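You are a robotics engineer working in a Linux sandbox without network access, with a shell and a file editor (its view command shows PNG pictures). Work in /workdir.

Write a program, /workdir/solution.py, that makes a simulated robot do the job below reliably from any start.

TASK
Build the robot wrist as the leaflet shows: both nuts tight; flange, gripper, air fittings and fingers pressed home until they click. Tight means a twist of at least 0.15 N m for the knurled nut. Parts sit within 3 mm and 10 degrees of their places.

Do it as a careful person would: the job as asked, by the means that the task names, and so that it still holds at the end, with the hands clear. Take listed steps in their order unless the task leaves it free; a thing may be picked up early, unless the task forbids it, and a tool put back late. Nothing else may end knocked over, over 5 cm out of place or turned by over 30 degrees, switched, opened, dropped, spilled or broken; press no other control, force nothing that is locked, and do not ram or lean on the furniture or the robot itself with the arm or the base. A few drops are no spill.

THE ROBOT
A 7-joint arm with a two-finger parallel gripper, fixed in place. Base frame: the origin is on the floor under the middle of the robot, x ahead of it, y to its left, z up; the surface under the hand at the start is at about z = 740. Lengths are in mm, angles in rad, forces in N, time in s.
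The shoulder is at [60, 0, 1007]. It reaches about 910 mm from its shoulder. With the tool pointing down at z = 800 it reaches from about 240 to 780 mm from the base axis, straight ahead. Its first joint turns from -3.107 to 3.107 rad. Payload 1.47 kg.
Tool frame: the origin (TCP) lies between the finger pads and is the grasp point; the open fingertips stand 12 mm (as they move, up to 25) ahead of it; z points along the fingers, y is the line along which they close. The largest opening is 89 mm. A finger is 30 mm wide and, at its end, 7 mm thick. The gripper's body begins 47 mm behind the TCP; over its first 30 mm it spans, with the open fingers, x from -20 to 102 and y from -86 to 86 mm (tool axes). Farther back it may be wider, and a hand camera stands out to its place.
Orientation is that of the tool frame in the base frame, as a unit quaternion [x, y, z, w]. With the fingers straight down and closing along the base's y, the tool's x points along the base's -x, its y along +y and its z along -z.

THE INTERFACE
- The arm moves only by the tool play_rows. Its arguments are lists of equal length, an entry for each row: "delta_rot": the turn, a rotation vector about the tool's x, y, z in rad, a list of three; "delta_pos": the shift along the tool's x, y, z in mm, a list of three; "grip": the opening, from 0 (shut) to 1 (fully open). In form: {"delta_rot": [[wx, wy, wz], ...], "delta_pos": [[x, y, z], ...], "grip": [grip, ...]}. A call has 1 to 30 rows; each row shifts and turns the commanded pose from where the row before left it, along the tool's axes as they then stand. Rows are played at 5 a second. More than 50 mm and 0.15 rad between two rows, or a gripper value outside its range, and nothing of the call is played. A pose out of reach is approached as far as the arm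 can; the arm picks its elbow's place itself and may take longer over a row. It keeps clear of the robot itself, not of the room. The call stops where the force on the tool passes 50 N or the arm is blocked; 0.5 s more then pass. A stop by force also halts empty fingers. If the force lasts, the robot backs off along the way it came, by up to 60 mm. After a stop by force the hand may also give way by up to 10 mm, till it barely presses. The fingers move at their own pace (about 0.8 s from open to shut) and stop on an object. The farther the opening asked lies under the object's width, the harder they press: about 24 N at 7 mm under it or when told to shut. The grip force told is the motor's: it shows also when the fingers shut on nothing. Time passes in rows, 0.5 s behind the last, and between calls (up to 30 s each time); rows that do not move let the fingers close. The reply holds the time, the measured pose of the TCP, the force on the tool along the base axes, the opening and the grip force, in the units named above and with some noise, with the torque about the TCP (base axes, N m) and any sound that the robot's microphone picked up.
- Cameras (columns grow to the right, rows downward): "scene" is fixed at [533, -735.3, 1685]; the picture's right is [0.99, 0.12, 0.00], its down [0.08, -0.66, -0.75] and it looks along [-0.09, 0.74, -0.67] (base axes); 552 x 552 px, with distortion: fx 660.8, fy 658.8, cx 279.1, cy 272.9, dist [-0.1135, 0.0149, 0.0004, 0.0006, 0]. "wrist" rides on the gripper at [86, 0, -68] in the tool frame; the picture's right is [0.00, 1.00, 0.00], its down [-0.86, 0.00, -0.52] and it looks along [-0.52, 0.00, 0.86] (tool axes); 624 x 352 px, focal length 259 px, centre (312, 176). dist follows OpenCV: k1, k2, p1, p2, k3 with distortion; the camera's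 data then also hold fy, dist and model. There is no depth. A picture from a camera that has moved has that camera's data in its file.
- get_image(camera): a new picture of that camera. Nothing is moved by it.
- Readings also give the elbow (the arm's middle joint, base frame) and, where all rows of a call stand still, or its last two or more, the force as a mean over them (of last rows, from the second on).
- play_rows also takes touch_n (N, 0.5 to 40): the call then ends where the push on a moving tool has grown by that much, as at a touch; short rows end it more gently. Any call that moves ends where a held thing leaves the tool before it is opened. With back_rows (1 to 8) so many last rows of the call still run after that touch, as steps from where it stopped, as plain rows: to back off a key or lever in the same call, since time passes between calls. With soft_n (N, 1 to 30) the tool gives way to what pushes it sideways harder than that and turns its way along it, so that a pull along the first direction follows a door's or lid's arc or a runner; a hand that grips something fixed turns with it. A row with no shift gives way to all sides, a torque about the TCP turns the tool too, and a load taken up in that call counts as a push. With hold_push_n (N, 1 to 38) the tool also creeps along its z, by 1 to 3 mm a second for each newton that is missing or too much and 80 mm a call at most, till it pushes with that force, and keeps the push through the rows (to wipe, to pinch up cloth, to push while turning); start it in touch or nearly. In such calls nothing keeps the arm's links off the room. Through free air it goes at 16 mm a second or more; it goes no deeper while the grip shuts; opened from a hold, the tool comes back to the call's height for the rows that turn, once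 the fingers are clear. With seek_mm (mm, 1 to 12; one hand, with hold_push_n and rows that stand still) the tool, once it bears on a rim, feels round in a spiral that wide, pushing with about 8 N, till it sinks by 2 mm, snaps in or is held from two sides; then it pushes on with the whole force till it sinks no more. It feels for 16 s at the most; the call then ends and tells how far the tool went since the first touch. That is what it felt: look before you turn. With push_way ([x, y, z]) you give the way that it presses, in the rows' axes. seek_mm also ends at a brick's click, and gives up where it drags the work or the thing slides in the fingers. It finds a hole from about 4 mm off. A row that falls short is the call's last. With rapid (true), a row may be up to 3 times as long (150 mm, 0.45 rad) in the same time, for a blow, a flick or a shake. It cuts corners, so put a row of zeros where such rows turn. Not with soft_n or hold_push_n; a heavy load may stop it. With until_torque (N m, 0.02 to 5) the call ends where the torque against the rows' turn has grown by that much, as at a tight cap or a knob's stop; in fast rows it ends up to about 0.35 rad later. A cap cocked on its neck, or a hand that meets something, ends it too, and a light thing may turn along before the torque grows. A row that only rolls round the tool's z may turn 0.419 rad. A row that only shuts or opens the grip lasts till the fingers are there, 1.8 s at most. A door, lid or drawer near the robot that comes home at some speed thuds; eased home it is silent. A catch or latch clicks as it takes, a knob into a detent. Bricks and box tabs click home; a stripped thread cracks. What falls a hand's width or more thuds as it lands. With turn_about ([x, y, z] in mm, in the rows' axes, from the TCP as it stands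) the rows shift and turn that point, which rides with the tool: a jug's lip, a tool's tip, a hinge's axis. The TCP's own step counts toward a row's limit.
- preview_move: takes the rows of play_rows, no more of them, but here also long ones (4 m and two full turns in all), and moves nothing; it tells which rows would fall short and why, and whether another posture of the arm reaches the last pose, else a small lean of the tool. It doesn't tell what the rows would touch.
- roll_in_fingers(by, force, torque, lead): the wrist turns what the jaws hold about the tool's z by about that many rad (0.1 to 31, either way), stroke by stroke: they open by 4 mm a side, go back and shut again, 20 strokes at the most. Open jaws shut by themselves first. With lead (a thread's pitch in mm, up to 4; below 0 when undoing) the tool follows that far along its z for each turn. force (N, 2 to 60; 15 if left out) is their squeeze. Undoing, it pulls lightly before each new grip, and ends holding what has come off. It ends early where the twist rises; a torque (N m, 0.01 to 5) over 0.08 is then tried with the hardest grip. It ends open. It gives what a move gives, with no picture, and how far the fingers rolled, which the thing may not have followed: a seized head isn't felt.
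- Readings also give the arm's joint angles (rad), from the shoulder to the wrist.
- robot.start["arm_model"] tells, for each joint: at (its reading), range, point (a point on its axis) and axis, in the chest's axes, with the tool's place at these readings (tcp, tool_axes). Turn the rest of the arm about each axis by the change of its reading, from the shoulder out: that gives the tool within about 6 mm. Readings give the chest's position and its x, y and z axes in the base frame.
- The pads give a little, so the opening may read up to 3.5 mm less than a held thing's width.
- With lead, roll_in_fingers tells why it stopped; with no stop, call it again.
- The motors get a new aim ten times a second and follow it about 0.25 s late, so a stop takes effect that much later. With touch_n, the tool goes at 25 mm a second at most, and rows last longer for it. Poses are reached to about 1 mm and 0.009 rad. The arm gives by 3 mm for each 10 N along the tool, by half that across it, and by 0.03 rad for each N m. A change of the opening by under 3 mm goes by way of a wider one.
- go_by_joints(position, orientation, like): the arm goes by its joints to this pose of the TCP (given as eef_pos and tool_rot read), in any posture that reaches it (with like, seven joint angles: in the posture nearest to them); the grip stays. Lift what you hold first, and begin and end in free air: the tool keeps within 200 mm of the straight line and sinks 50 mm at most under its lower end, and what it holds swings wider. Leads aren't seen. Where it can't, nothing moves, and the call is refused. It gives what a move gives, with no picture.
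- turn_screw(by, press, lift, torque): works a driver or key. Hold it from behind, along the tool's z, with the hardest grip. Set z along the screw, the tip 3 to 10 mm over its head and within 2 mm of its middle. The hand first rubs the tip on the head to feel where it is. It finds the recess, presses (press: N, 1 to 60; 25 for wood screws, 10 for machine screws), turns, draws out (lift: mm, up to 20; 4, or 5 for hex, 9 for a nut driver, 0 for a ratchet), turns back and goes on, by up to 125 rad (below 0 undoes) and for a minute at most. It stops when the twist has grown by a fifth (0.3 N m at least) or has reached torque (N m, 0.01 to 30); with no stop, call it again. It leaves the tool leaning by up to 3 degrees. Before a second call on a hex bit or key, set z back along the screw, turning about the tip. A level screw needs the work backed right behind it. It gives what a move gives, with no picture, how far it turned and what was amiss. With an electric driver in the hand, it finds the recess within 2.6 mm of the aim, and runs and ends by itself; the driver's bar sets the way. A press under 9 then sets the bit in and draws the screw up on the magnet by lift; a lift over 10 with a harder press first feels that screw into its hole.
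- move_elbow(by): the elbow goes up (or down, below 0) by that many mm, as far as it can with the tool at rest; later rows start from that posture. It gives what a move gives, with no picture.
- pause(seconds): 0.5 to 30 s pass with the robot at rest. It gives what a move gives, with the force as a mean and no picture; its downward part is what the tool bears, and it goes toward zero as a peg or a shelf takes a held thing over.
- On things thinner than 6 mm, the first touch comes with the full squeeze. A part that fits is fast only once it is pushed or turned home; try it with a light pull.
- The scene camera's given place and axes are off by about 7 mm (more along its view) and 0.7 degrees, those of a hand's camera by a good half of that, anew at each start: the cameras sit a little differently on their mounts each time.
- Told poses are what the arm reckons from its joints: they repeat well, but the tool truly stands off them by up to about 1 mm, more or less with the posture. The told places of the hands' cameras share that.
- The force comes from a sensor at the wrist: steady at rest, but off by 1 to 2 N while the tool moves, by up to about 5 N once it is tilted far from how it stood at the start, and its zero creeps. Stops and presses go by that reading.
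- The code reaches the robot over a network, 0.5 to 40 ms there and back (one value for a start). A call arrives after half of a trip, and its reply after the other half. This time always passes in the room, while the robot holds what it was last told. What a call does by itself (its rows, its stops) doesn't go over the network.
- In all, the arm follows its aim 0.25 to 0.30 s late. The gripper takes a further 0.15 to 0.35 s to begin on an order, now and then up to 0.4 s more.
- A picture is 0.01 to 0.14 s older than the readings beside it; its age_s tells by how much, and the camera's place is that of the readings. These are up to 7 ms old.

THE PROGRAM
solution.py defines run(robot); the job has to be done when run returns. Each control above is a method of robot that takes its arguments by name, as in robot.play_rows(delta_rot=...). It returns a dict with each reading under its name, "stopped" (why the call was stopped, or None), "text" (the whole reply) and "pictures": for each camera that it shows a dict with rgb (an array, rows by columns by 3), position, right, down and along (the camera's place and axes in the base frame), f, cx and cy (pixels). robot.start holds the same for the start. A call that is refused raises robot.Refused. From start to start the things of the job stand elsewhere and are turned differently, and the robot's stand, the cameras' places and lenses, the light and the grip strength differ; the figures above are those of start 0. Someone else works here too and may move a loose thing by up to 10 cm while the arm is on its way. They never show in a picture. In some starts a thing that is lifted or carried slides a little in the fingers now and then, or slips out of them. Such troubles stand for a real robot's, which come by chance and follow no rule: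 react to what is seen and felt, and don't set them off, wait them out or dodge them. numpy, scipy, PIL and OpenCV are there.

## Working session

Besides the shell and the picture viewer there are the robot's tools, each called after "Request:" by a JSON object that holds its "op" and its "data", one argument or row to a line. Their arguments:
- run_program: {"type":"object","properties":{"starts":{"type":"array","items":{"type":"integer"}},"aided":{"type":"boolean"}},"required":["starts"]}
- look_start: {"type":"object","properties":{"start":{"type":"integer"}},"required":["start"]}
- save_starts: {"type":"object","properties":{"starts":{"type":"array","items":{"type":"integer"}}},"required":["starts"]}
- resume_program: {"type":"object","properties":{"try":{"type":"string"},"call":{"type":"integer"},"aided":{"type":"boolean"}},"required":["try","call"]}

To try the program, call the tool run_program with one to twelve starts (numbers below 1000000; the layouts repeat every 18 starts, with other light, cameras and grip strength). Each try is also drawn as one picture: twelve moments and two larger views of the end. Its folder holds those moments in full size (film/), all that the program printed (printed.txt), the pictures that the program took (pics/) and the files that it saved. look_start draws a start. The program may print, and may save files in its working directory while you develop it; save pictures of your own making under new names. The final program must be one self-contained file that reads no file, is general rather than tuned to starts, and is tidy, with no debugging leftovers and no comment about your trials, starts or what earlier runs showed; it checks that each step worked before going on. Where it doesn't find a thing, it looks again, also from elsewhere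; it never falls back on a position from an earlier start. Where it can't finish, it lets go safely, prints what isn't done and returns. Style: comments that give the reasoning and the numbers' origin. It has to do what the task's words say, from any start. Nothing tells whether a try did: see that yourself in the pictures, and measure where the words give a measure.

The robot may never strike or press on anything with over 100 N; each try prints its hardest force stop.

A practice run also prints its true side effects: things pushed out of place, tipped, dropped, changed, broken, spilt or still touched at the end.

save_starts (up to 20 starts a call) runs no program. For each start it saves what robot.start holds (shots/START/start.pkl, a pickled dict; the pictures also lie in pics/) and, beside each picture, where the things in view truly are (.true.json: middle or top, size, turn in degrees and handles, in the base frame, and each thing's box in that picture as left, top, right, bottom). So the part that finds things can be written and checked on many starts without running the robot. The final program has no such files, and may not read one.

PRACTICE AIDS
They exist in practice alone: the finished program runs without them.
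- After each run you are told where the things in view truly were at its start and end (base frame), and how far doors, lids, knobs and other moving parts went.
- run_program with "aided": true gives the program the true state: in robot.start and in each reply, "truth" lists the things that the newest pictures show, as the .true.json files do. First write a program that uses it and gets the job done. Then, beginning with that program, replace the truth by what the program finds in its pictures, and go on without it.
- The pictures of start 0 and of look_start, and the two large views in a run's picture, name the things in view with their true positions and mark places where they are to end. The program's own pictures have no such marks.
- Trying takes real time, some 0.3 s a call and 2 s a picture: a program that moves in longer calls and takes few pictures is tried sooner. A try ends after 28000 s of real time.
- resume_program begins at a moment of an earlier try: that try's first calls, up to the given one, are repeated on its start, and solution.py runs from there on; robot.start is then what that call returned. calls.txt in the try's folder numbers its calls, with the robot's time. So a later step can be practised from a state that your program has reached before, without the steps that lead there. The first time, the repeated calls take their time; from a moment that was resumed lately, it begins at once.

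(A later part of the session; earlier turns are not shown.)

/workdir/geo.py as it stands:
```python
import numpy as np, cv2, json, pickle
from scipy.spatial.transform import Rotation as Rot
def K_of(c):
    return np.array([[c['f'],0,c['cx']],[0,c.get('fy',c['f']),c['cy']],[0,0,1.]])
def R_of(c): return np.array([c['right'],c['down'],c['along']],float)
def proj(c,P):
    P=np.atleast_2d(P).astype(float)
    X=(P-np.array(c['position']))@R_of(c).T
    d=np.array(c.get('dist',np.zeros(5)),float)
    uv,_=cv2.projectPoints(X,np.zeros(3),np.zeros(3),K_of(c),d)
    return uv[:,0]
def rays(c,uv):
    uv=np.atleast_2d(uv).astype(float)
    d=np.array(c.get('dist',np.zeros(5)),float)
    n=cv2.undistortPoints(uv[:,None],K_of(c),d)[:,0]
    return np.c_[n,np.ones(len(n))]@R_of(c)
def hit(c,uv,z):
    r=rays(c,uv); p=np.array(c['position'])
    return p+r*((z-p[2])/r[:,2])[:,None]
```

Request:
{"op": "run_program", "data": {
  "starts": [0],
  "aided": true
}}

```text
start 0: the program ran to its end; ended at 369 s after 269 calls; force stops 0; side effects: none; picture: runs/005_start0/film.png
truly, at the start (base frame, mm): wrist frame middle [440.0, 162.0, 796.0], turned 145.0 degrees; stepper motor middle [506.0, 291.0, 765.0], turned 115.0 degrees; driver board middle [326.0, 527.0, 765.0], turned -45.0 degrees; long spacer middle [475.0, 464.0, 759.0], turned -118.0 degrees; short spacer middle [214.0, 483.0, 752.0], turned -89.0 degrees; long spacer middle [181.0, 633.0, 759.0], turned -113.0 degrees; short spacer middle [605.0, 362.0, 752.0], turned -126.0 degrees; motor plate middle [639.0, 109.0, 755.0], turned -44.0 degrees; bearing plate middle [695.0, 167.0, 756.0], turned -44.0 degrees; shaft coupling middle [617.0, 321.0, 752.0], turned -38.0 degrees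; output shaft middle [390.0, 629.0, 759.0], turned -24.0 degrees; ball bearing middle [373.0, 486.0, 763.0], turned -45.0 degrees; knurled nut middle [575.0, 23.0, 747.0], turned -81.0 degrees; knurled nut middle [586.0, -85.0, 747.0], turned 57.0 degrees; tool flange middle [583.0, 236.0, 749.0], turned 39.0 degrees; gripper body middle [123.0, 347.0, 755.0], turned 160.0 degrees
truly, at the end (base frame, mm): wrist frame middle [440.0, 162.0, 796.0], turned 145.0 degrees; stepper motor middle [545.0, 364.0, 766.0], turned 108.0 degrees; driver board middle [326.0, 527.0, 765.0], turned -45.0 degrees; long spacer middle [475.0, 464.0, 759.0], turned -118.0 degrees; short spacer middle [605.0, 362.0, 752.0], turned -126.0 degrees; motor plate middle [639.0, 109.0, 755.0], turned -44.0 degrees; bearing plate middle [695.0, 167.0, 756.0], turned -44.0 degrees; shaft coupling middle [617.0, 321.0, 752.0], turned -38.0 degrees; output shaft middle [390.0, 629.0, 759.0], turned -24.0 degrees; ball bearing middle [373.0, 486.0, 763.0], turned -45.0 degrees; knurled nut middle [575.0, 23.0, 747.0], turned -81.0 degrees; knurled nut middle [586.0, -85.0, 747.0], turned 57.0 degrees; tool flange middle [583.0, 236.0, 749.0], turned 39.0 degrees; gripper body middle [123.0, 347.0, 755.0], turned 160.0 degrees; gripper finger middle [281.0, 322.0, 761.0], turned -129.0 degrees; air fitting middle [394.0, 563.0, 750.0], turned 8.0 degrees
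1.96 481.04 808.  ] [371.  481.5 807.7] [0.642, 0.578, 0.407, 1.778, -0.286, 0.848, -1.169] None
board 2 20 [340.14 512.86 808.  ] [339.9 512.9 807.9] [0.723, 0.609, 0.41, 1.73, -0.309, 0.866, -1.084] None
board 3 25 [343.68 544.68 808.  ] [343.2 543.9 808.3] [1.061, 0.661, 0.038, 1.578, -0.035, 0.909, -2.813] None
shaft 1 65 [330.62 655.44 800.  ] [332.9 654.5 799.9] [1.169, 1.103, 0.014, 0.82, -0.012, 1.218, 1.597] None
shaft 1 20 [371.73 637.13 800.  ] [372.1 637.4 800.1] [1.114, 1.096, 0.007, 0.833, -0.012, 1.21, 1.543] None
shaft 2 65 [363.56 569.62 800.  ] [363.7 569.5 800. ] [0.901, 0.803, 0.253, 1.382, -0.218, 0.988, 0.047] None
shaft 2 20 [381.87 610.73 800.  ] [382.3 610.9 800.6] [0.949, 0.993, 0.244, 1.042, -0.218, 1.129, 0.028] None
shaft 3 25 [412.84 618.83 800.  ] [412.9 619.4 799.9] [0.97, 1.157, 0.211, 0.735, -0.197, 1.271, -1.602] None
fitting 1 65 [ 56. 608. 784.] [ 55.8 607.9 783.5] [1.559, 0.679, 0.023, 1.627, -0.021, 0.834, 1.592] None
fitting 1 20 [101. 608. 784.] [101.4 607.6 783.6] [1.489, 0.688, 0.017, 1.607, -0.017, 0.852, 1.506] None
fitting 2 65 [121. 543. 784.] [120.8 543.4 783.8] [1.255, 0.513, 0.22, 1.923, -0.159, 0.717, -0.005] None
fitting 2 20 [121. 588. 784.] [120.8 588.2 784.2] [1.286, 0.646, 0.211, 1.698, -0.173, 0.82, 0.014] None
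fitting 3 25 [146. 608. 784.] [146.  608.3 783.8] [1.082, 0.754, 0.438, 1.578, -0.379, 0.892, -1.484] None
body 0 25 [ 99.51 355.55 792.  ] [100.2 354.8 791.7] [1.36, -0.019, 0.099, 2.656, -0.003, 0.499, 1.815] None
body 1 65 [100.77 285.92 792.  ] [100.4 285.6 793. ] [1.637, -0.244, -0.234, 2.883, -0.117, 0.503, 0.293] None
body 1 20 [116.16 328.21 792.  ] [116.2 328.6 791.4] [1.648, -0.087, -0.255, 2.733, -0.045, 0.494, 0.206] None
body 2 65 [184.08 324.77 792.  ] [184.  324.4 792.7] [1.173, -0.047, 0.035, 2.686, -0.005, 0.504, -1.58] None
body 2 20 [141.79 340.16 792.  ] [142.2 340.2 791.2] [1.227, -0.035, 0.11, 2.677, -0.002, 0.501, -1.454] None
finger 0 25 [261.57 337.73 805.  ] [262.3 338.6 805.1] [0.96, 0.049, 0.073, 2.517, -0.014, 0.576, 1.724] None
finger 1 65 [240.09 271.49 805.  ] [239.4 270.9 805.5] [1.178, -0.161, -0.201, 2.749, -0.066, 0.557, 0.145] None
finger 1 20 [268.41 306.46 805.  ] [268.9 306.9 804.9] [1.18, -0.016, -0.208, 2.597, 0.0, 0.562, 0.082] None
finger 2 65 [331.51 281.09 805.  ] [331.1 281.5 805.2] [0.784, 0.042, 0.019, 2.525, 0.009, 0.576, -1.662] None
finger 2 20 [296.54 309.41 805.  ] [296.3 308.9 804.9] [0.84, 0.033, 0.077, 2.541, -0.007, 0.562, -1.541] None
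```

```bash
cd /workdir && ls runs/005_start0 && cat > crops.py <<'EOF'
from geo import *
import sys
log=pickle.load(open('runs/005_start0/closeups.pkl','rb'))
TN={'frame':'wrist frame','motor':'stepper motor','flange':'tool flange','mplate':'motor plate','bplate':'bearing plate','nut':'knurled nut','coupling':'shaft coupling','short':'short spacer','long':'long spacer','bearing':'ball bearing','board':'driver board','shaft':'output shaft','fitting':'air fitting','body':'gripper body','finger':'gripper finger'}
POS={'frame':(440,162,770),'motor':(545,364,770),'flange':(583,236,750),'mplate':(639,109,755),'bplate':(695,167,756),'nut':(575,23,747),'coupling':(617,321,752),'short':(605,362,752),'long':(475,464,759),'bearing':(373,486,760),'board':(326,527,765),'shaft':(390,629,759),'fitting':(121,608,750),'body':(123,347,755),'finger':(281,322,761)}
def crop(c,P,mm,out=300):
    uv=proj(c,P)[0]; d=(np.array(P)-c['position'])@c['along']; r=mm*259/d
    s=out/(2*r)
    M=np.array([[s,0,out/2-s*uv[0]],[0,s,out/2-s*uv[1]]])
    im=cv2.warpAffine(c['rgb'][:,:,::-1],M,(out,out),flags=cv2.INTER_CUBIC)
    return (255*(im/255.)**0.7).astype(np.uint8)
if __name__=='__main__':
    rows=[]
    for a in sys.argv[3:]:
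        nm,mm=a.split(':'); out=int(sys.argv[2]); n=int(sys.argv[1])
        ims=[crop(l[3],POS[nm],float(mm),out) for l in log if l[0]==nm]
        while len(ims)%n: ims.append(np.zeros_like(ims[0]))
        for i in range(0,len(ims),n): rows.append(np.hstack(ims[i:i+n]))
    cv2.imwrite('tmp/a.png',np.vstack(rows))
EOF
python3 crops.py 3 520 frame:95; python3 -c "
import pickle
log=pickle.load(open('runs/005_start0/closeups.pkl','rb'))
seen={}
for i,l in enumerate(log):
    for t in l[4]:
        k=(t['name'],tuple(t['centre']))
        if k not in seen: seen[k]=1; print(i,l[0],{a:b for a,b in t.items() if a!='box'})
" | tail -n +14
```

```text
calls.txt
closeups.pkl
film
film.png
pics
printed.txt
solution.py
0 frame {'name': 'knurled nut', 'centre': [586.0, -85.0, 747.0], 'size': [22.0, 22.0, 13.0], 'yaw': 57.0, 'tilt': 0, 'foot_top_z': [740.0, 753.0]}
0 frame {'name': 'tool flange', 'centre': [583.0, 236.0, 749.0], 'size': [40.0, 40.0, 17.0], 'yaw': 39.0, 'tilt': 0, 'foot_top_z': [740.0, 757.0]}
0 frame {'name': 'gripper body', 'centre': [123.0, 347.0, 755.0], 'size': [56.0, 46.0, 30.0], 'yaw': 160.0, 'tilt': 0, 'foot_top_z': [740.0, 770.0]}
6 motor {'name': 'stepper motor', 'centre': [543.0, 362.0, 766.0], 'size': [42.0, 49.0, 51.0], 'yaw': 108.0, 'tilt': 0, 'foot_top_z': [740.0, 791.0]}
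7 motor {'name': 'stepper motor', 'centre': [545.0, 364.0, 766.0], 'size': [42.0, 49.0, 51.0], 'yaw': 108.0, 'tilt': 0, 'foot_top_z': [740.0, 791.0]}
```

View /workdir/tmp/a.png

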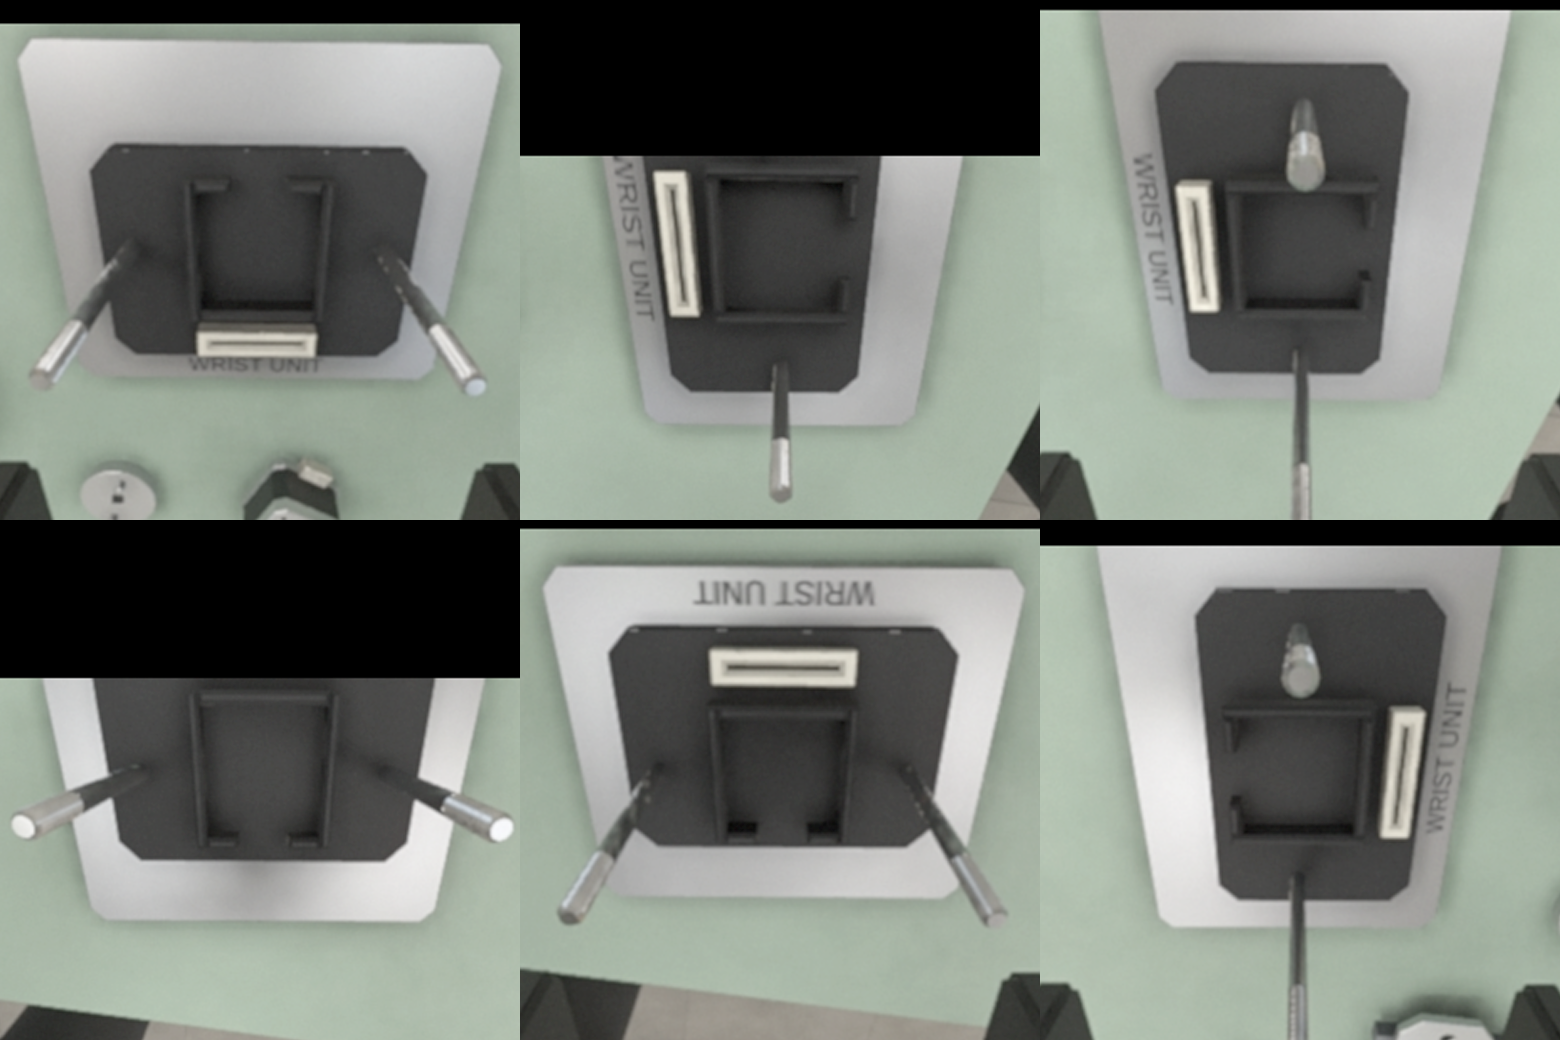

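```bash
cd /workdir && python3 crops.py 6 290 flange:28 body:42 shaft:26 finger:28 fitting:16 && cp tmp/a.png tmp/b.png && python3 crops.py 6 290 coupling:20 nut:18 long:26 short:20 bearing:24 board:32
```

```text
(no output)
```

View /workdir/tmp/b.png

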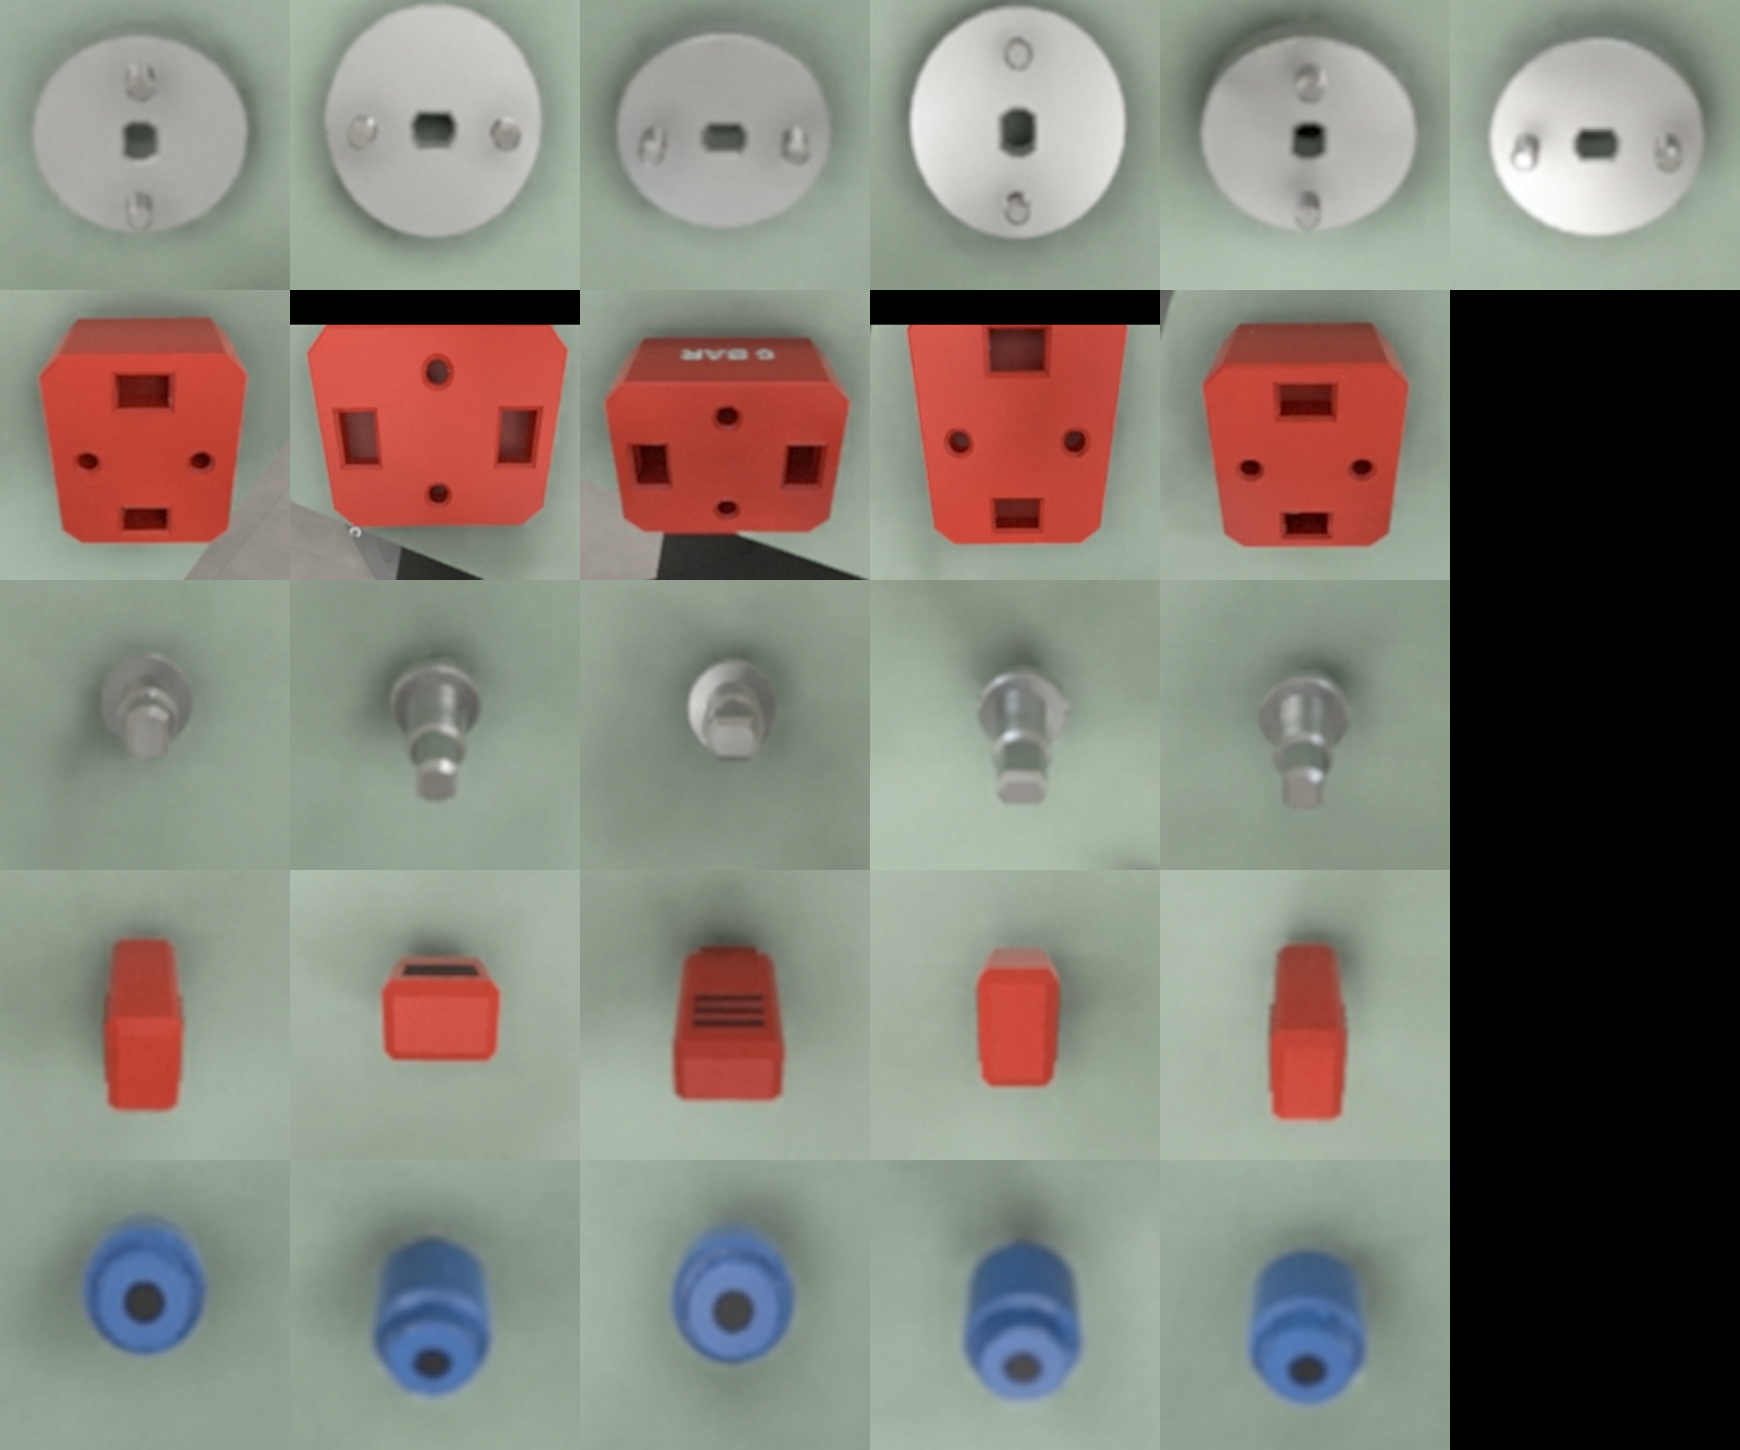

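View /workdir/tmp/a.png

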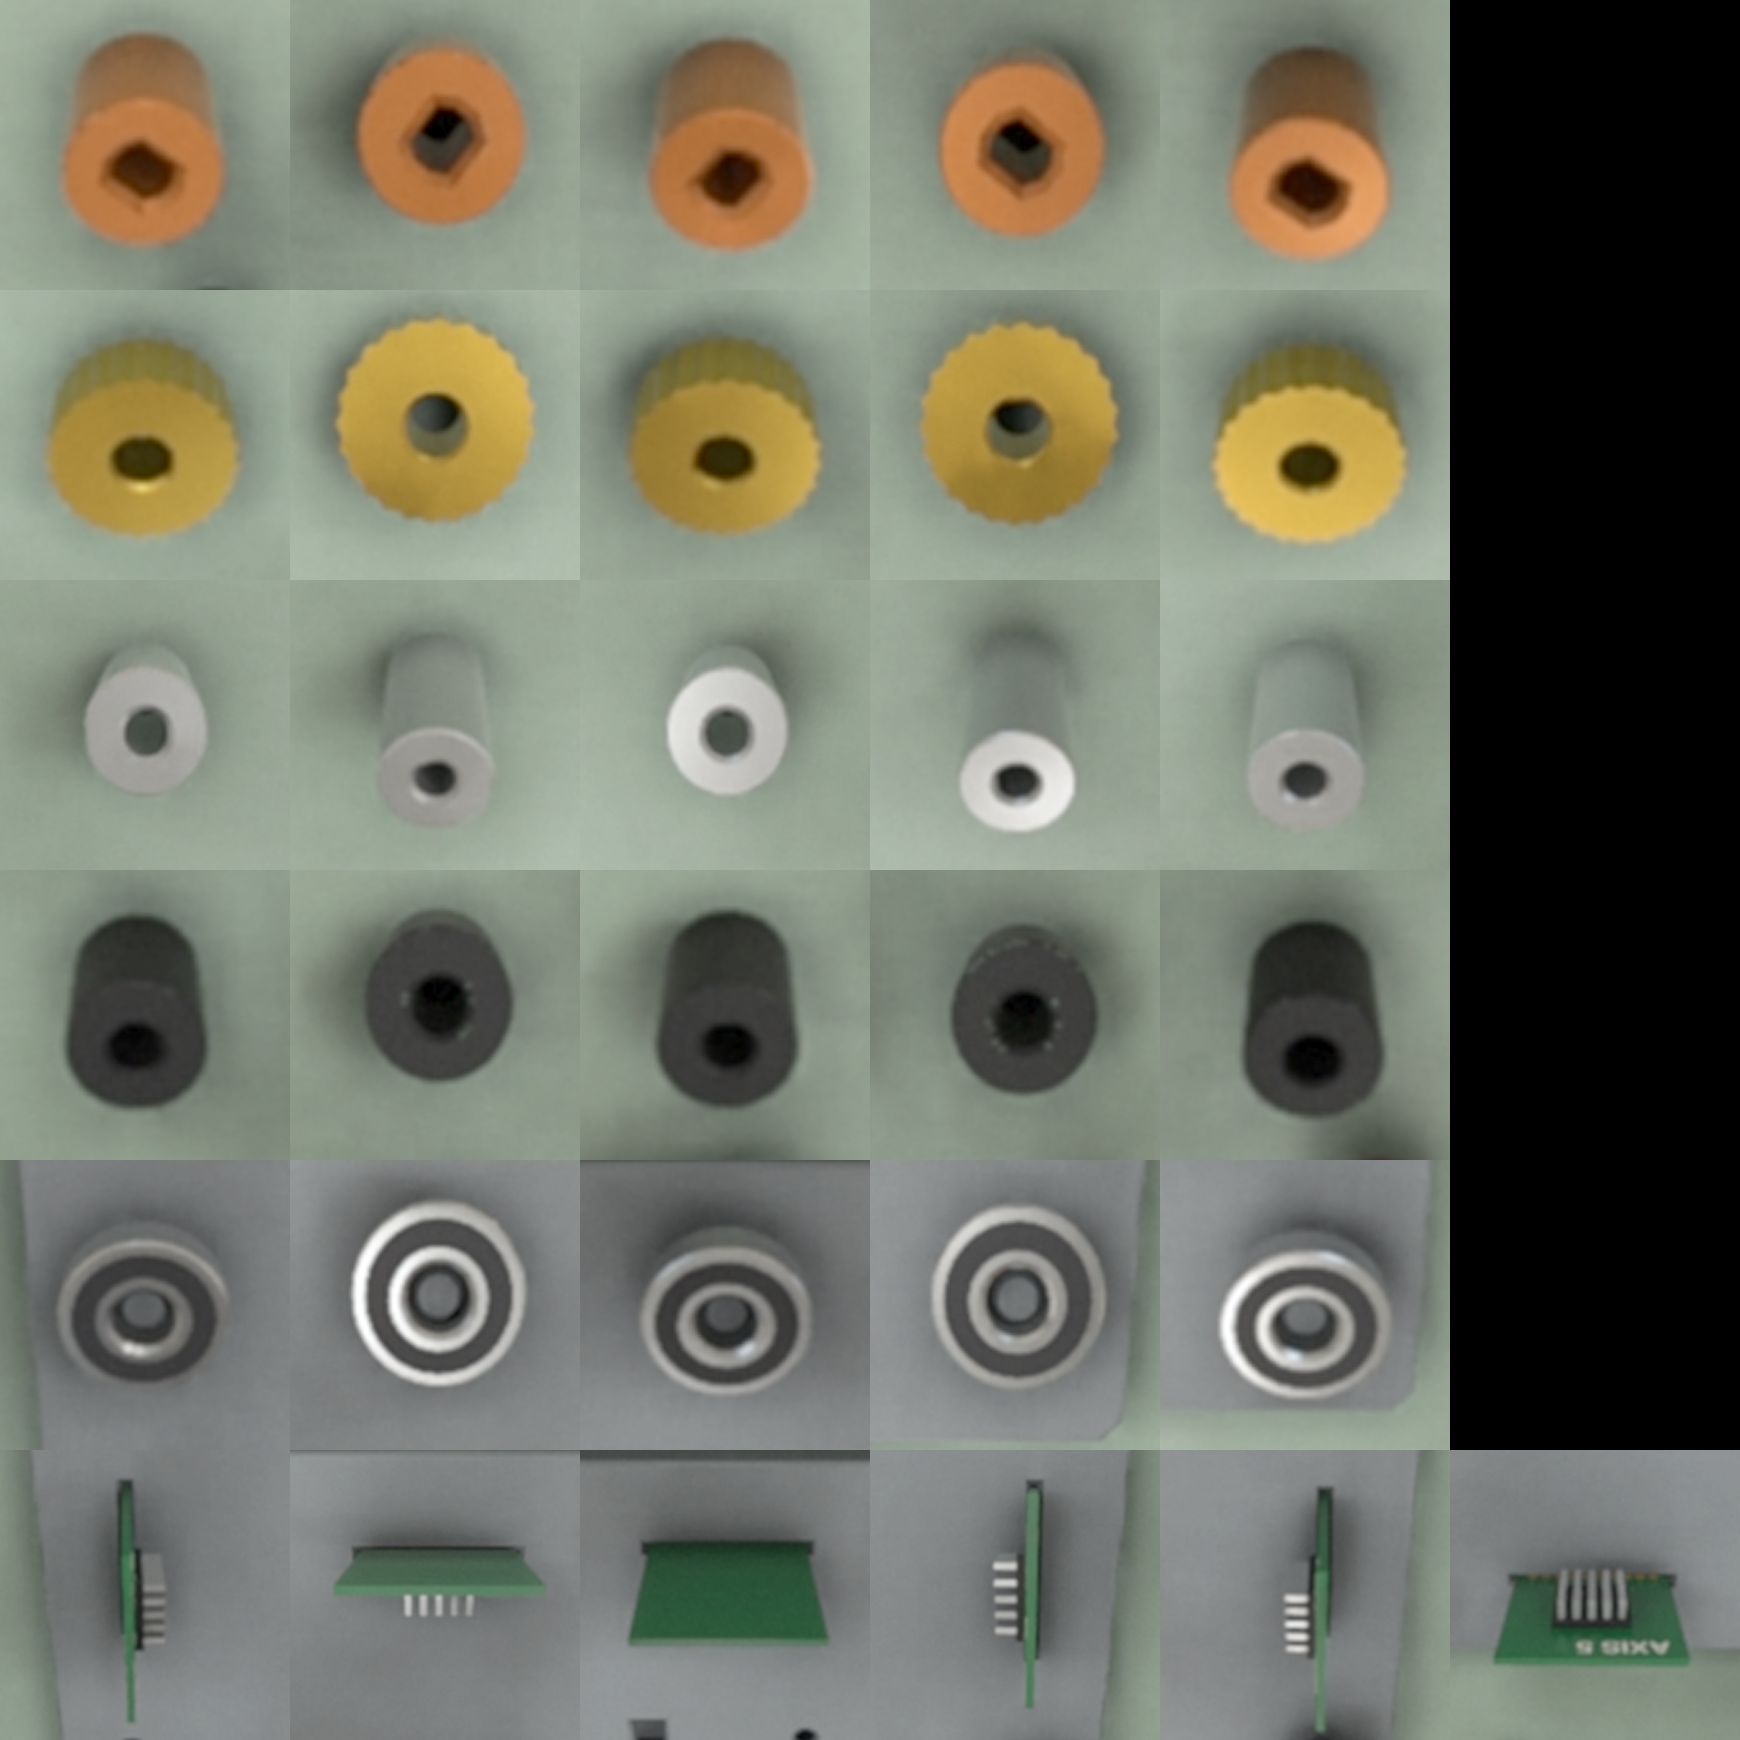

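```bash
cd /workdir && python3 crops.py 5 340 motor:45 mplate:75 bplate:75
```

```text
(no output)
```

View /workdir/tmp/a.png

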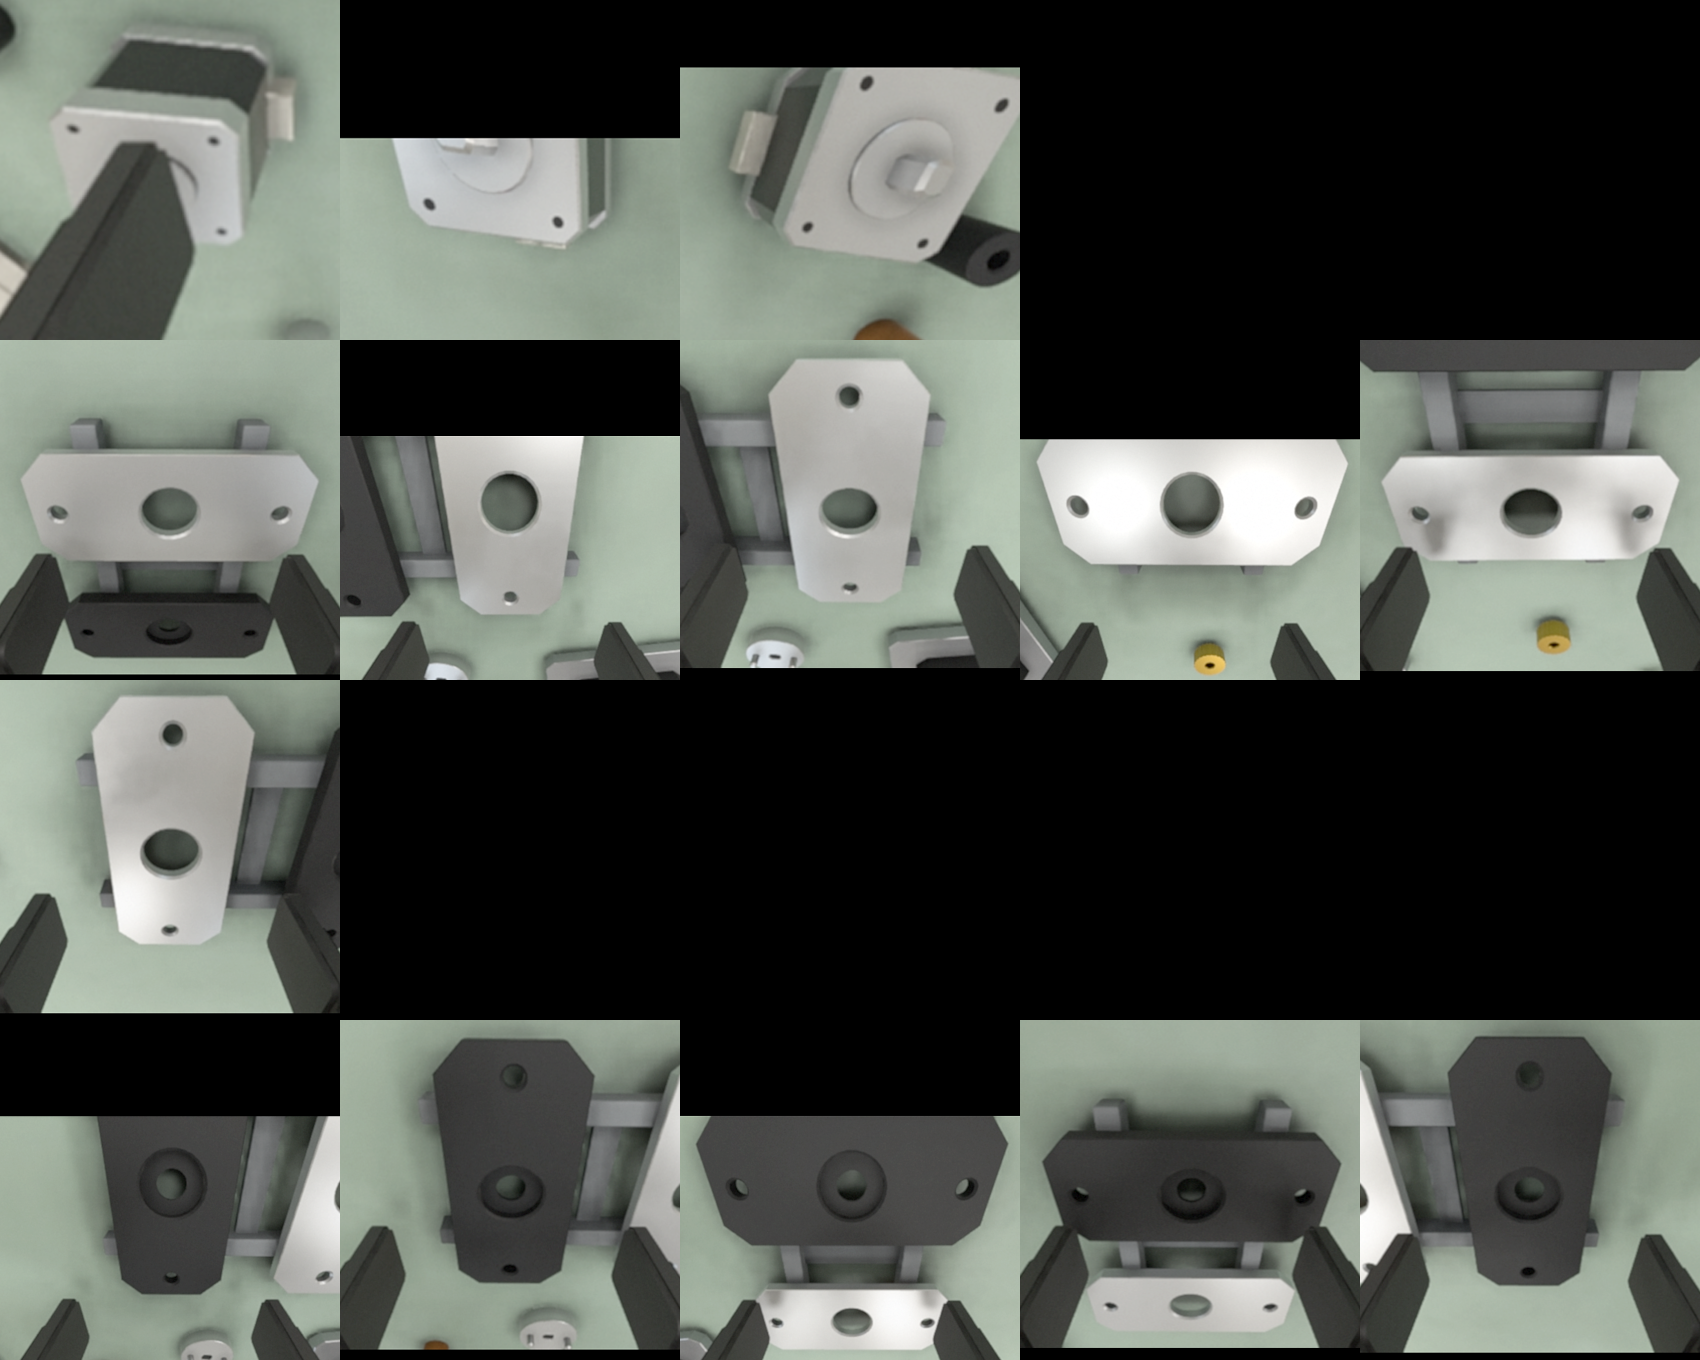

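```bash
cd /workdir; ls -la --time-style=full-iso runs/005_start0 runs/004_start0 | cut -c30-; ls -la --time-style=full-iso solution.py; cat > vis.py <<'EOF'
import numpy as np, cv2, pickle, json
from scipy.optimize import least_squares
from scipy.spatial.transform import Rotation as Rot
np.set_printoptions(precision=2,suppress=True,linewidth=200)
def rz(a):
    c,s=np.cos(a),np.sin(a); return np.array([[c,-s,0],[s,c,0],[0,0,1.]])
class View:
    mount=np.zeros(6)
    def __init__(s,c):
        s.rgb=c['rgb']; s.f=c['f']; s.c=np.array([c['cx'],c['cy']])
        s.p0=np.array(c['position'],float); R=np.array([c['right'],c['down'],c['along']],float).T
        u,_,vt=np.linalg.svd(R); s.R0=u@vt
        im=cv2.GaussianBlur(c['rgb'].astype(np.float32),(0,0),0.6)
        l=np.log(im+25)
        s.ch=np.dstack([l.mean(2),3*(l[...,1]-(l[...,0]+l[...,2])/2),1.0*(l[...,0]-l[...,2])])
    def pose(s,m=None):
        m=s.mount if m is None else m
        return s.p0+s.R0@m[:3], s.R0@cv2.Rodrigues(m[3:6])[0]
    def proj(s,P,m=None):
        p,R=s.pose(m); X=(P-p)@R
        return X[...,:2]/X[...,2:]*s.f+s.c
    def ortho(s,centre,yaw,half,res,img=None):
        n=int(2*half/res); g=(np.arange(n)-(n-1)/2)*res
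        X,Y=np.meshgrid(g,-g); P=np.dstack([X,Y,0*X])@rz(yaw).T+centre
        uv=s.proj(P).astype(np.float32)
        return cv2.remap(s.rgb if img is None else img,uv[...,0],uv[...,1],cv2.INTER_CUBIC)
def circle(r,z,cx=0,cy=0,n=None):
    n=n or max(12,int(r*4)); a=(np.arange(n)+.5)*2*np.pi/n
    return np.c_[cx+r*np.cos(a),cy+r*np.sin(a),np.full(n,z),-np.sin(a),np.cos(a),np.zeros(n)]
def poly(pts,z,counts=None,step=2.5):
    out=[]
    for i in range(len(pts)):
        a=np.array(pts[i],float);b=np.array(pts[(i+1)%len(pts)],float);L=np.linalg.norm(b-a)
        n=counts[i%len(counts)] if counts else max(1,int(L/step)); t=(np.arange(n)+1)/(n+1)
        out.append(np.c_[a+np.outer(t,b-a),np.full(n,z),np.tile((b-a)/L,(n,1)),np.zeros(n)])
    return np.vstack(out)
def octa(w,h,c,z,cx=0,cy=0,counts=None):
    a,b=w/2,h/2
    p=[(a,-b+c),(a,b-c),(a-c,b),(-a+c,b),(-a,b-c),(-a,-b+c),(-a+c,-b),(a-c,-b)] if c else [(a,-b),(a,b),(-a,b),(-a,-b)]
    return poly(np.array(p)+[cx,cy],z,counts)
def place(E,x,y,yaw,z=0):
    R=rz(yaw); return np.c_[E[:,:3]@R.T+[x,y,z],E[:,3:6]@R.T]
def seek(v,E,w,m=None):
    uv=v.proj(E[:,:3],m); t=v.proj(E[:,:3]+.1*E[:,3:6],m)-uv; t/=np.linalg.norm(t,axis=1)[:,None]+1e-12
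    n=np.c_[t[:,1],-t[:,0]]
    k=np.arange(-w-1,w+1.01,.5)
    pr=0
    for o in (-1,0,1):
        q=(uv[:,None]+o*t[:,None]+n[:,None]*k[None,:,None]).astype(np.float32)
        pr=pr+cv2.remap(v.ch,q[...,0],q[...,1],cv2.INTER_CUBIC,borderMode=cv2.BORDER_REPLICATE)/3
    g=np.linalg.norm(pr[:,2:]-pr[:,:-2],axis=2); k=k[1:-1]
    i=np.argmax(g[:,1:-1]*np.exp(-.5*(k[1:-1]/w)**2),1)+1; r=np.arange(len(i))
    a,b,c=g[r,i-1],g[r,i],g[r,i+1]
    d=k[i]+.5*np.clip(.5*(a-c)/np.minimum(a-2*b+c,-1e-6),-1,1)
    H,W=v.rgb.shape[:2]
    ok=(uv[:,0]>3)&(uv[:,0]<W-4)&(uv[:,1]>3)&(uv[:,1]<H-4)&(b>0.03)&(np.abs(d)<w)
    return uv+n*d[:,None],n,ok*np.minimum(1,b/0.1)
def fit(views,fun,x0,mountfree=False,ws=(5,3,2,1.5),prior=None):
    x=np.r_[x0,View.mount] if mountfree else np.array(x0,float); nx=len(x0)
    for w in ws:
        m=x[nx:] if mountfree else None
        obs=[seek(v,fun(x[:nx],i),w,m) for i,v in enumerate(views)]
        def res(x):
            m=x[nx:] if mountfree else None
            return np.concatenate([((v.proj(fun(x[:nx],i)[:,:3],m)-o[0])*o[1]).sum(1)*o[2] for i,(v,o) in enumerate(zip(views,obs))]+[(x[:nx]-x0)*0.02])
        r=least_squares(res,x,loss='cauchy',f_scale=max(.3,w/5),x_scale='jac',max_nfev=15); x=r.x
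    if mountfree: View.mount=x[nx:]
    return x[:nx],np.median(np.abs(r.fun[r.fun!=0]))
def draw(v,E,s=3,pad=12):
    uv=v.proj(E[:,:3]); lo=np.maximum(uv.min(0)-pad,0).astype(int); hi=np.minimum(uv.max(0)+pad,[623,351]).astype(int)
    im=v.rgb[lo[1]:hi[1],lo[0]:hi[0],::-1]; im=(255*(im/255.)**.7).astype(np.uint8); im=cv2.resize(im,None,fx=s,fy=s,interpolation=cv2.INTER_CUBIC)
    for q in ((uv-lo+.5)*s-.5): cv2.circle(im,(int(q[0]*16),int(q[1]*16)),14,(255,0,255),-1,cv2.LINE_AA,4)
    return im
def sheet(ims,n,path='tmp/a.png'):
    h=max(i.shape[0] for i in ims);w=max(i.shape[1] for i in ims)
    ims=[np.pad(i,((0,h-i.shape[0]),(0,w-i.shape[1]),(0,0))) for i in ims]
    while len(ims)%n: ims.append(np.zeros_like(ims[0]))
    cv2.imwrite(path,np.vstack([np.hstack(ims[i:i+n]) for i in range(0,len(ims),n)]))
EOF
cat > m1.py <<'EOF'
from vis import *
log=pickle.load(open('runs/005_start0/closeups.pkl','rb'))
V={}
for l in log: V.setdefault(l[0],[]).append(View(l[3]))
mp=lambda x,i: place(np.vstack([octa(x[3],x[4],x[5],x[6],counts=[10,4,24,4]),circle(x[7],x[6],n=30),circle(x[8],x[6],x[9],0,12),circle(x[8],x[6],-x[9],0,12)]),*x[:3])
x0=np.array([639,109,np.radians(-44),114,52,10,758,12,4,45])
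def mp2(x,i): return mp(np.r_[x,x0[3:]],i)
x,r=fit(V['mplate'],mp2,x0[:3],True,ws=(12,8,5,3,2)); print(x,r,View.mount*[1,1,1,57,57,57])
def mp3(x,i): return mp(np.r_[x[:6],758,x[6:]],i)
x,r=fit(V['mplate'],mp3,np.r_[x,114,52,10,12,4,45],True); print(x,r,View.mount*[1,1,1,57,57,57])
pickle.dump(View.mount,open('tmp/mount0.pkl','wb'))
for nm,(cx,cy,z,ro,ri) in dict(nut=(575,23,753,11,3),long=(475,464,778,9,3.5),coupling=(617,321,764,10,0),flange=(583,236,750,20,0),bearing=(373,486,767,13,10.5),short=(605,362,764,9,3.5)).items():
    f=lambda x,i: np.vstack([circle(x[3],x[2],x[0],x[1],40)]+([circle(x[4],x[2],x[0],x[1],20)] if ri else []))
    x,r=fit(V[nm],f,np.array([cx,cy,z,ro,ri]),ws=(4,3,2,1.5)); print(nm,x,r)
    for v in V[nm]:
        y,r=fit([v],lambda y,i:f(np.r_[y,x[2:]],i),x[:2],ws=(2,1.5)); print('   ',y-x[:2],round(r,2),end='')
    print()
EOF
python3 m1.py
```

```text
96 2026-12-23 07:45:00.665145509 +0000 .
96 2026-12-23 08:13:05.213069858 +0000 ..
31 1970-01-01 00:00:00.000000000 +0000 calls.txt
96 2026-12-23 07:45:00.657145509 +0000 film
60 1970-01-01 00:00:00.000000000 +0000 film.png
96 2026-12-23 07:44:47.774469659 +0000 pics
87 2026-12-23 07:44:47.781146088 +0000 printed.txt
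63 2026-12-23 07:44:18.934985125 +0000 solution.py



4096 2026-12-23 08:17:02.085059220 +0000 .
4096 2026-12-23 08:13:05.213069858 +0000 ..
5804 1970-01-01 00:00:00.000000000 +0000 calls.txt
8107 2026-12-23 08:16:51.641059689 +0000 closeups.pkl
4096 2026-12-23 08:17:02.073059221 +0000 film
0968 1970-01-01 00:00:00.000000000 +0000 film.png
4096 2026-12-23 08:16:51.571494763 +0000 pics
8413 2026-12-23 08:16:51.122514242 +0000 printed.txt
1921 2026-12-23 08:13:05.220133770 +0000 solution.py
-rw-r--r-- 1 agent agent 1921 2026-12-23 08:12:45.932907586 +0000 solution.py
[639.53 108.74  -0.77] 0.40868863527699656 [ 0.13  0.72  4.84  0.21 -0.06  0.11]
[639.56 108.78  -0.77 114.4   52.3   10.33  11.61   3.38  45.77] 0.31652051829085187 [ 0.18  0.82  4.52  0.25 -0.08  0.03]
nut [575.41  22.95 752.54  10.6    3.11] 0.40516621781246076
    [-0.16 -0.03] 0.21    [-0.02  0.07] 0.35    [ 0.13 -0.01] 0.34    [0.1  0.12] 0.31    [-0.04 -0.44] 0.35
long [475.47 464.02 777.86   8.95   2.97] 0.32695147058385216
    [-0.15 -0.22] 0.22    [0.08 0.02] 0.18    [0.12 0.1 ] 0.26    [-0.11 -0.16] 0.32    [-0.    0.08] 0.19
coupling [617.68 320.19 763.93  10.02   0.  ] 0.28647735314860534
    [-0.48 -0.28] 0.21    [0.02 0.06] 0.15    [0.07 0.14] 0.35    [0.1  0.02] 0.12    [-0.02 -0.11] 0.09
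flange [583.6  235.69 749.47  20.08   0.  ] 0.2441950433283632
    [ 0.15 -0.45] 0.09    [-0.04  0.03] 0.1    [ 0.21 -0.1 ] 0.1    [-0.08  0.08] 0.05    [-0.15 -0.07] 0.15    [ 0.1  -0.11] 0.22
bearing [373.52 485.83 767.21  13.02  10.82] 0.32529936330765163
    [ 0.27 -0.26] 0.25    [ 0.06 -0.12] 0.1    [-0.18  0.18] 0.21    [0.15 0.28] 0.15    [-0.07 -0.1 ] 0.2
short [606.14 361.44 763.55   8.83   3.19] 0.20949630834324545
    [ 0.03 -0.02] 0.15    [0.01 0.04] 0.1    [0.04 0.09] 0.22    [ 0.02 -0.08] 0.11    [-0.28  0.01] 0.33
```

```bash
cd /workdir && cat > m2.py <<'EOF'
from vis import *
log=pickle.load(open('runs/005_start0/closeups.pkl','rb'))
V={}
for l in log: V.setdefault(l[0],[]).append(View(l[3]))
View.mount=pickle.load(open('tmp/mount0.pkl','rb'))
F=V['frame']
def rep(nm,x,r): print(nm,np.round(x,2),round(r,2))
f=lambda x,i: place(octa(x[3],x[4],x[5],x[6],counts=[30,4,30,4]),*x[:3])
x,r=fit(F,f,np.array([440,162,np.radians(145),160,130,6,744]),ws=(6,4,3,2,1.5)); rep('base',x,r); P=x[:3]; print(np.degrees(P[2]))
E=[f(x,0)]
f=lambda x,i: place(octa(x[2],x[3],x[4],x[5],x[0],x[1],counts=[20,4,30,4]),*P)
x,r=fit(F,f,np.array([0,-5,114,80,8,751]),ws=(8,6,4,3,2,1.5)); rep('black',x,r);E.append(f(x,0))
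f=lambda x,i: place(octa(x[2],x[3],0,x[4],x[0],x[1],counts=[5,20]),*P)
x,r=fit(F,f,np.array([0,-35,45,10,760]),ws=(8,6,4,3,2,1.5)); rep('socket',x,r);E.append(f(x,0))
x,r=fit(F,f,np.array([0,x[1],37,2,x[4]-1]),ws=(2,1.5)); rep('slot',x,r);E.append(f(x,0))
for s in (1,-1):
  f=lambda x,i: place(circle(x[3],x[2],x[0],x[1],20),*P)
  x,r=fit(F,f,np.array([46*s,0,853,2.5]),ws=(4,3,2,1.5)); rep('rod',x,r);E.append(f(x,0))
E=np.vstack(E)
sheet([draw(F[i],E,2) for i in (0,2,4,5)],2)
B=V['body']
f=lambda x,i: place(octa(x[3],x[4],x[5],x[6],counts=[15,3,15,3]),*x[:3])
x,r=fit(B,f,np.array([123,347,np.radians(160),56,46,5,770]),ws=(6,4,3,2,1.5)); rep('body',x,r); P=x[:3]
f=lambda x,i: place(np.vstack([octa(x[1],x[2],0,x[3],s*x[0],0,counts=[8,6]) for s in (1,-1)]),*P)
x,r=fit(B,f,np.array([18,9,13,769]),ws=(4,3,2,1.5)); rep('pockets',x,r)
f=lambda x,i: place(np.vstack([circle(x[1],x[2],0,s*x[0],16) for s in (1,-1)]),*P)
x,r=fit(B,f,np.array([13,3,769]),ws=(4,3,2,1.5)); rep('ports',x,r)
f=lambda x,i: place(octa(x[3],x[4],x[5],x[6],counts=[8,1,8,1]),*x[:3])
x,r=fit(V['finger'],f,np.array([281,322,np.radians(-129),10,16,1,781]),ws=(6,4,3,2,1.5)); rep('finger',x,r)
f=lambda x,i: np.vstack([circle(x[3],x[2],x[0],x[1],20)])
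x,r=fit(V['fitting'],f,np.array([121,608,760,2]),ws=(4,3,2,1.5)); rep('fitting dot',x,r)
x,r=fit(V['fitting'],f,np.array([121,608,760,4.5]),ws=(2,1.5)); rep('fitting cap',x,r)
f=lambda x,i: place(np.vstack([octa(x[3],x[4],x[5],x[6],counts=[10,4,24,4]),circle(x[7],x[6],n=30),circle(x[8],x[6],x[9],0,12),circle(x[8],x[6],-x[9],0,12)]),*x[:3])
x,r=fit(V['bplate'],f,np.array([695,167,np.radians(-44),114,52,10,760,13.5,3.5,46]),ws=(4,3,2,1.5)); rep('bplate',x,r)
f=lambda x,i: place(np.vstack([circle(x[1],x[2],s*x[0],0,16) for s in (1,-1)]),583.6,235.7,x[3])
x,r=fit(V['flange'],f,np.array([13,2.3,756,np.radians(39)]),ws=(2,1.5)); rep('pins',x,r)
EOF
python3 m2.py
```

```text
base [440.58 160.79   2.52 160.72 130.32   5.93 748.66] 0.18
144.36750115396933
black [  0.12  -7.19 118.    81.95   7.98 757.26] 0.23
socket [  0.23 -37.22  47.81  11.58 768.18] 0.24
slot [  0.16 -37.12  36.65   1.65 766.8 ] 0.21
rod [ 46.21   0.   852.75   2.07] 0.29
rod [-46.15  -0.01 852.73   2.14] 0.23
body [123.66 347.02   2.8   55.92  45.93   5.02 769.12] 0.32
pockets [ 19.06   7.84  11.68 769.42] 0.3
ports [ 14.04   2.27 769.35] 0.24
finger [281.87 322.03  -2.26  12.02  17.46   1.37 779.78] 0.32
fitting dot [121.8  607.97 761.49   1.63] 0.29
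fitting cap [121.15 607.75 759.96   4.87] 0.38
bplate [695.03 166.19  -0.77 113.87  51.85  10.01 759.38  13.05   3.29  46.08] 0.27
pins [ 13.04   2.49 756.16   0.67] 0.17
```

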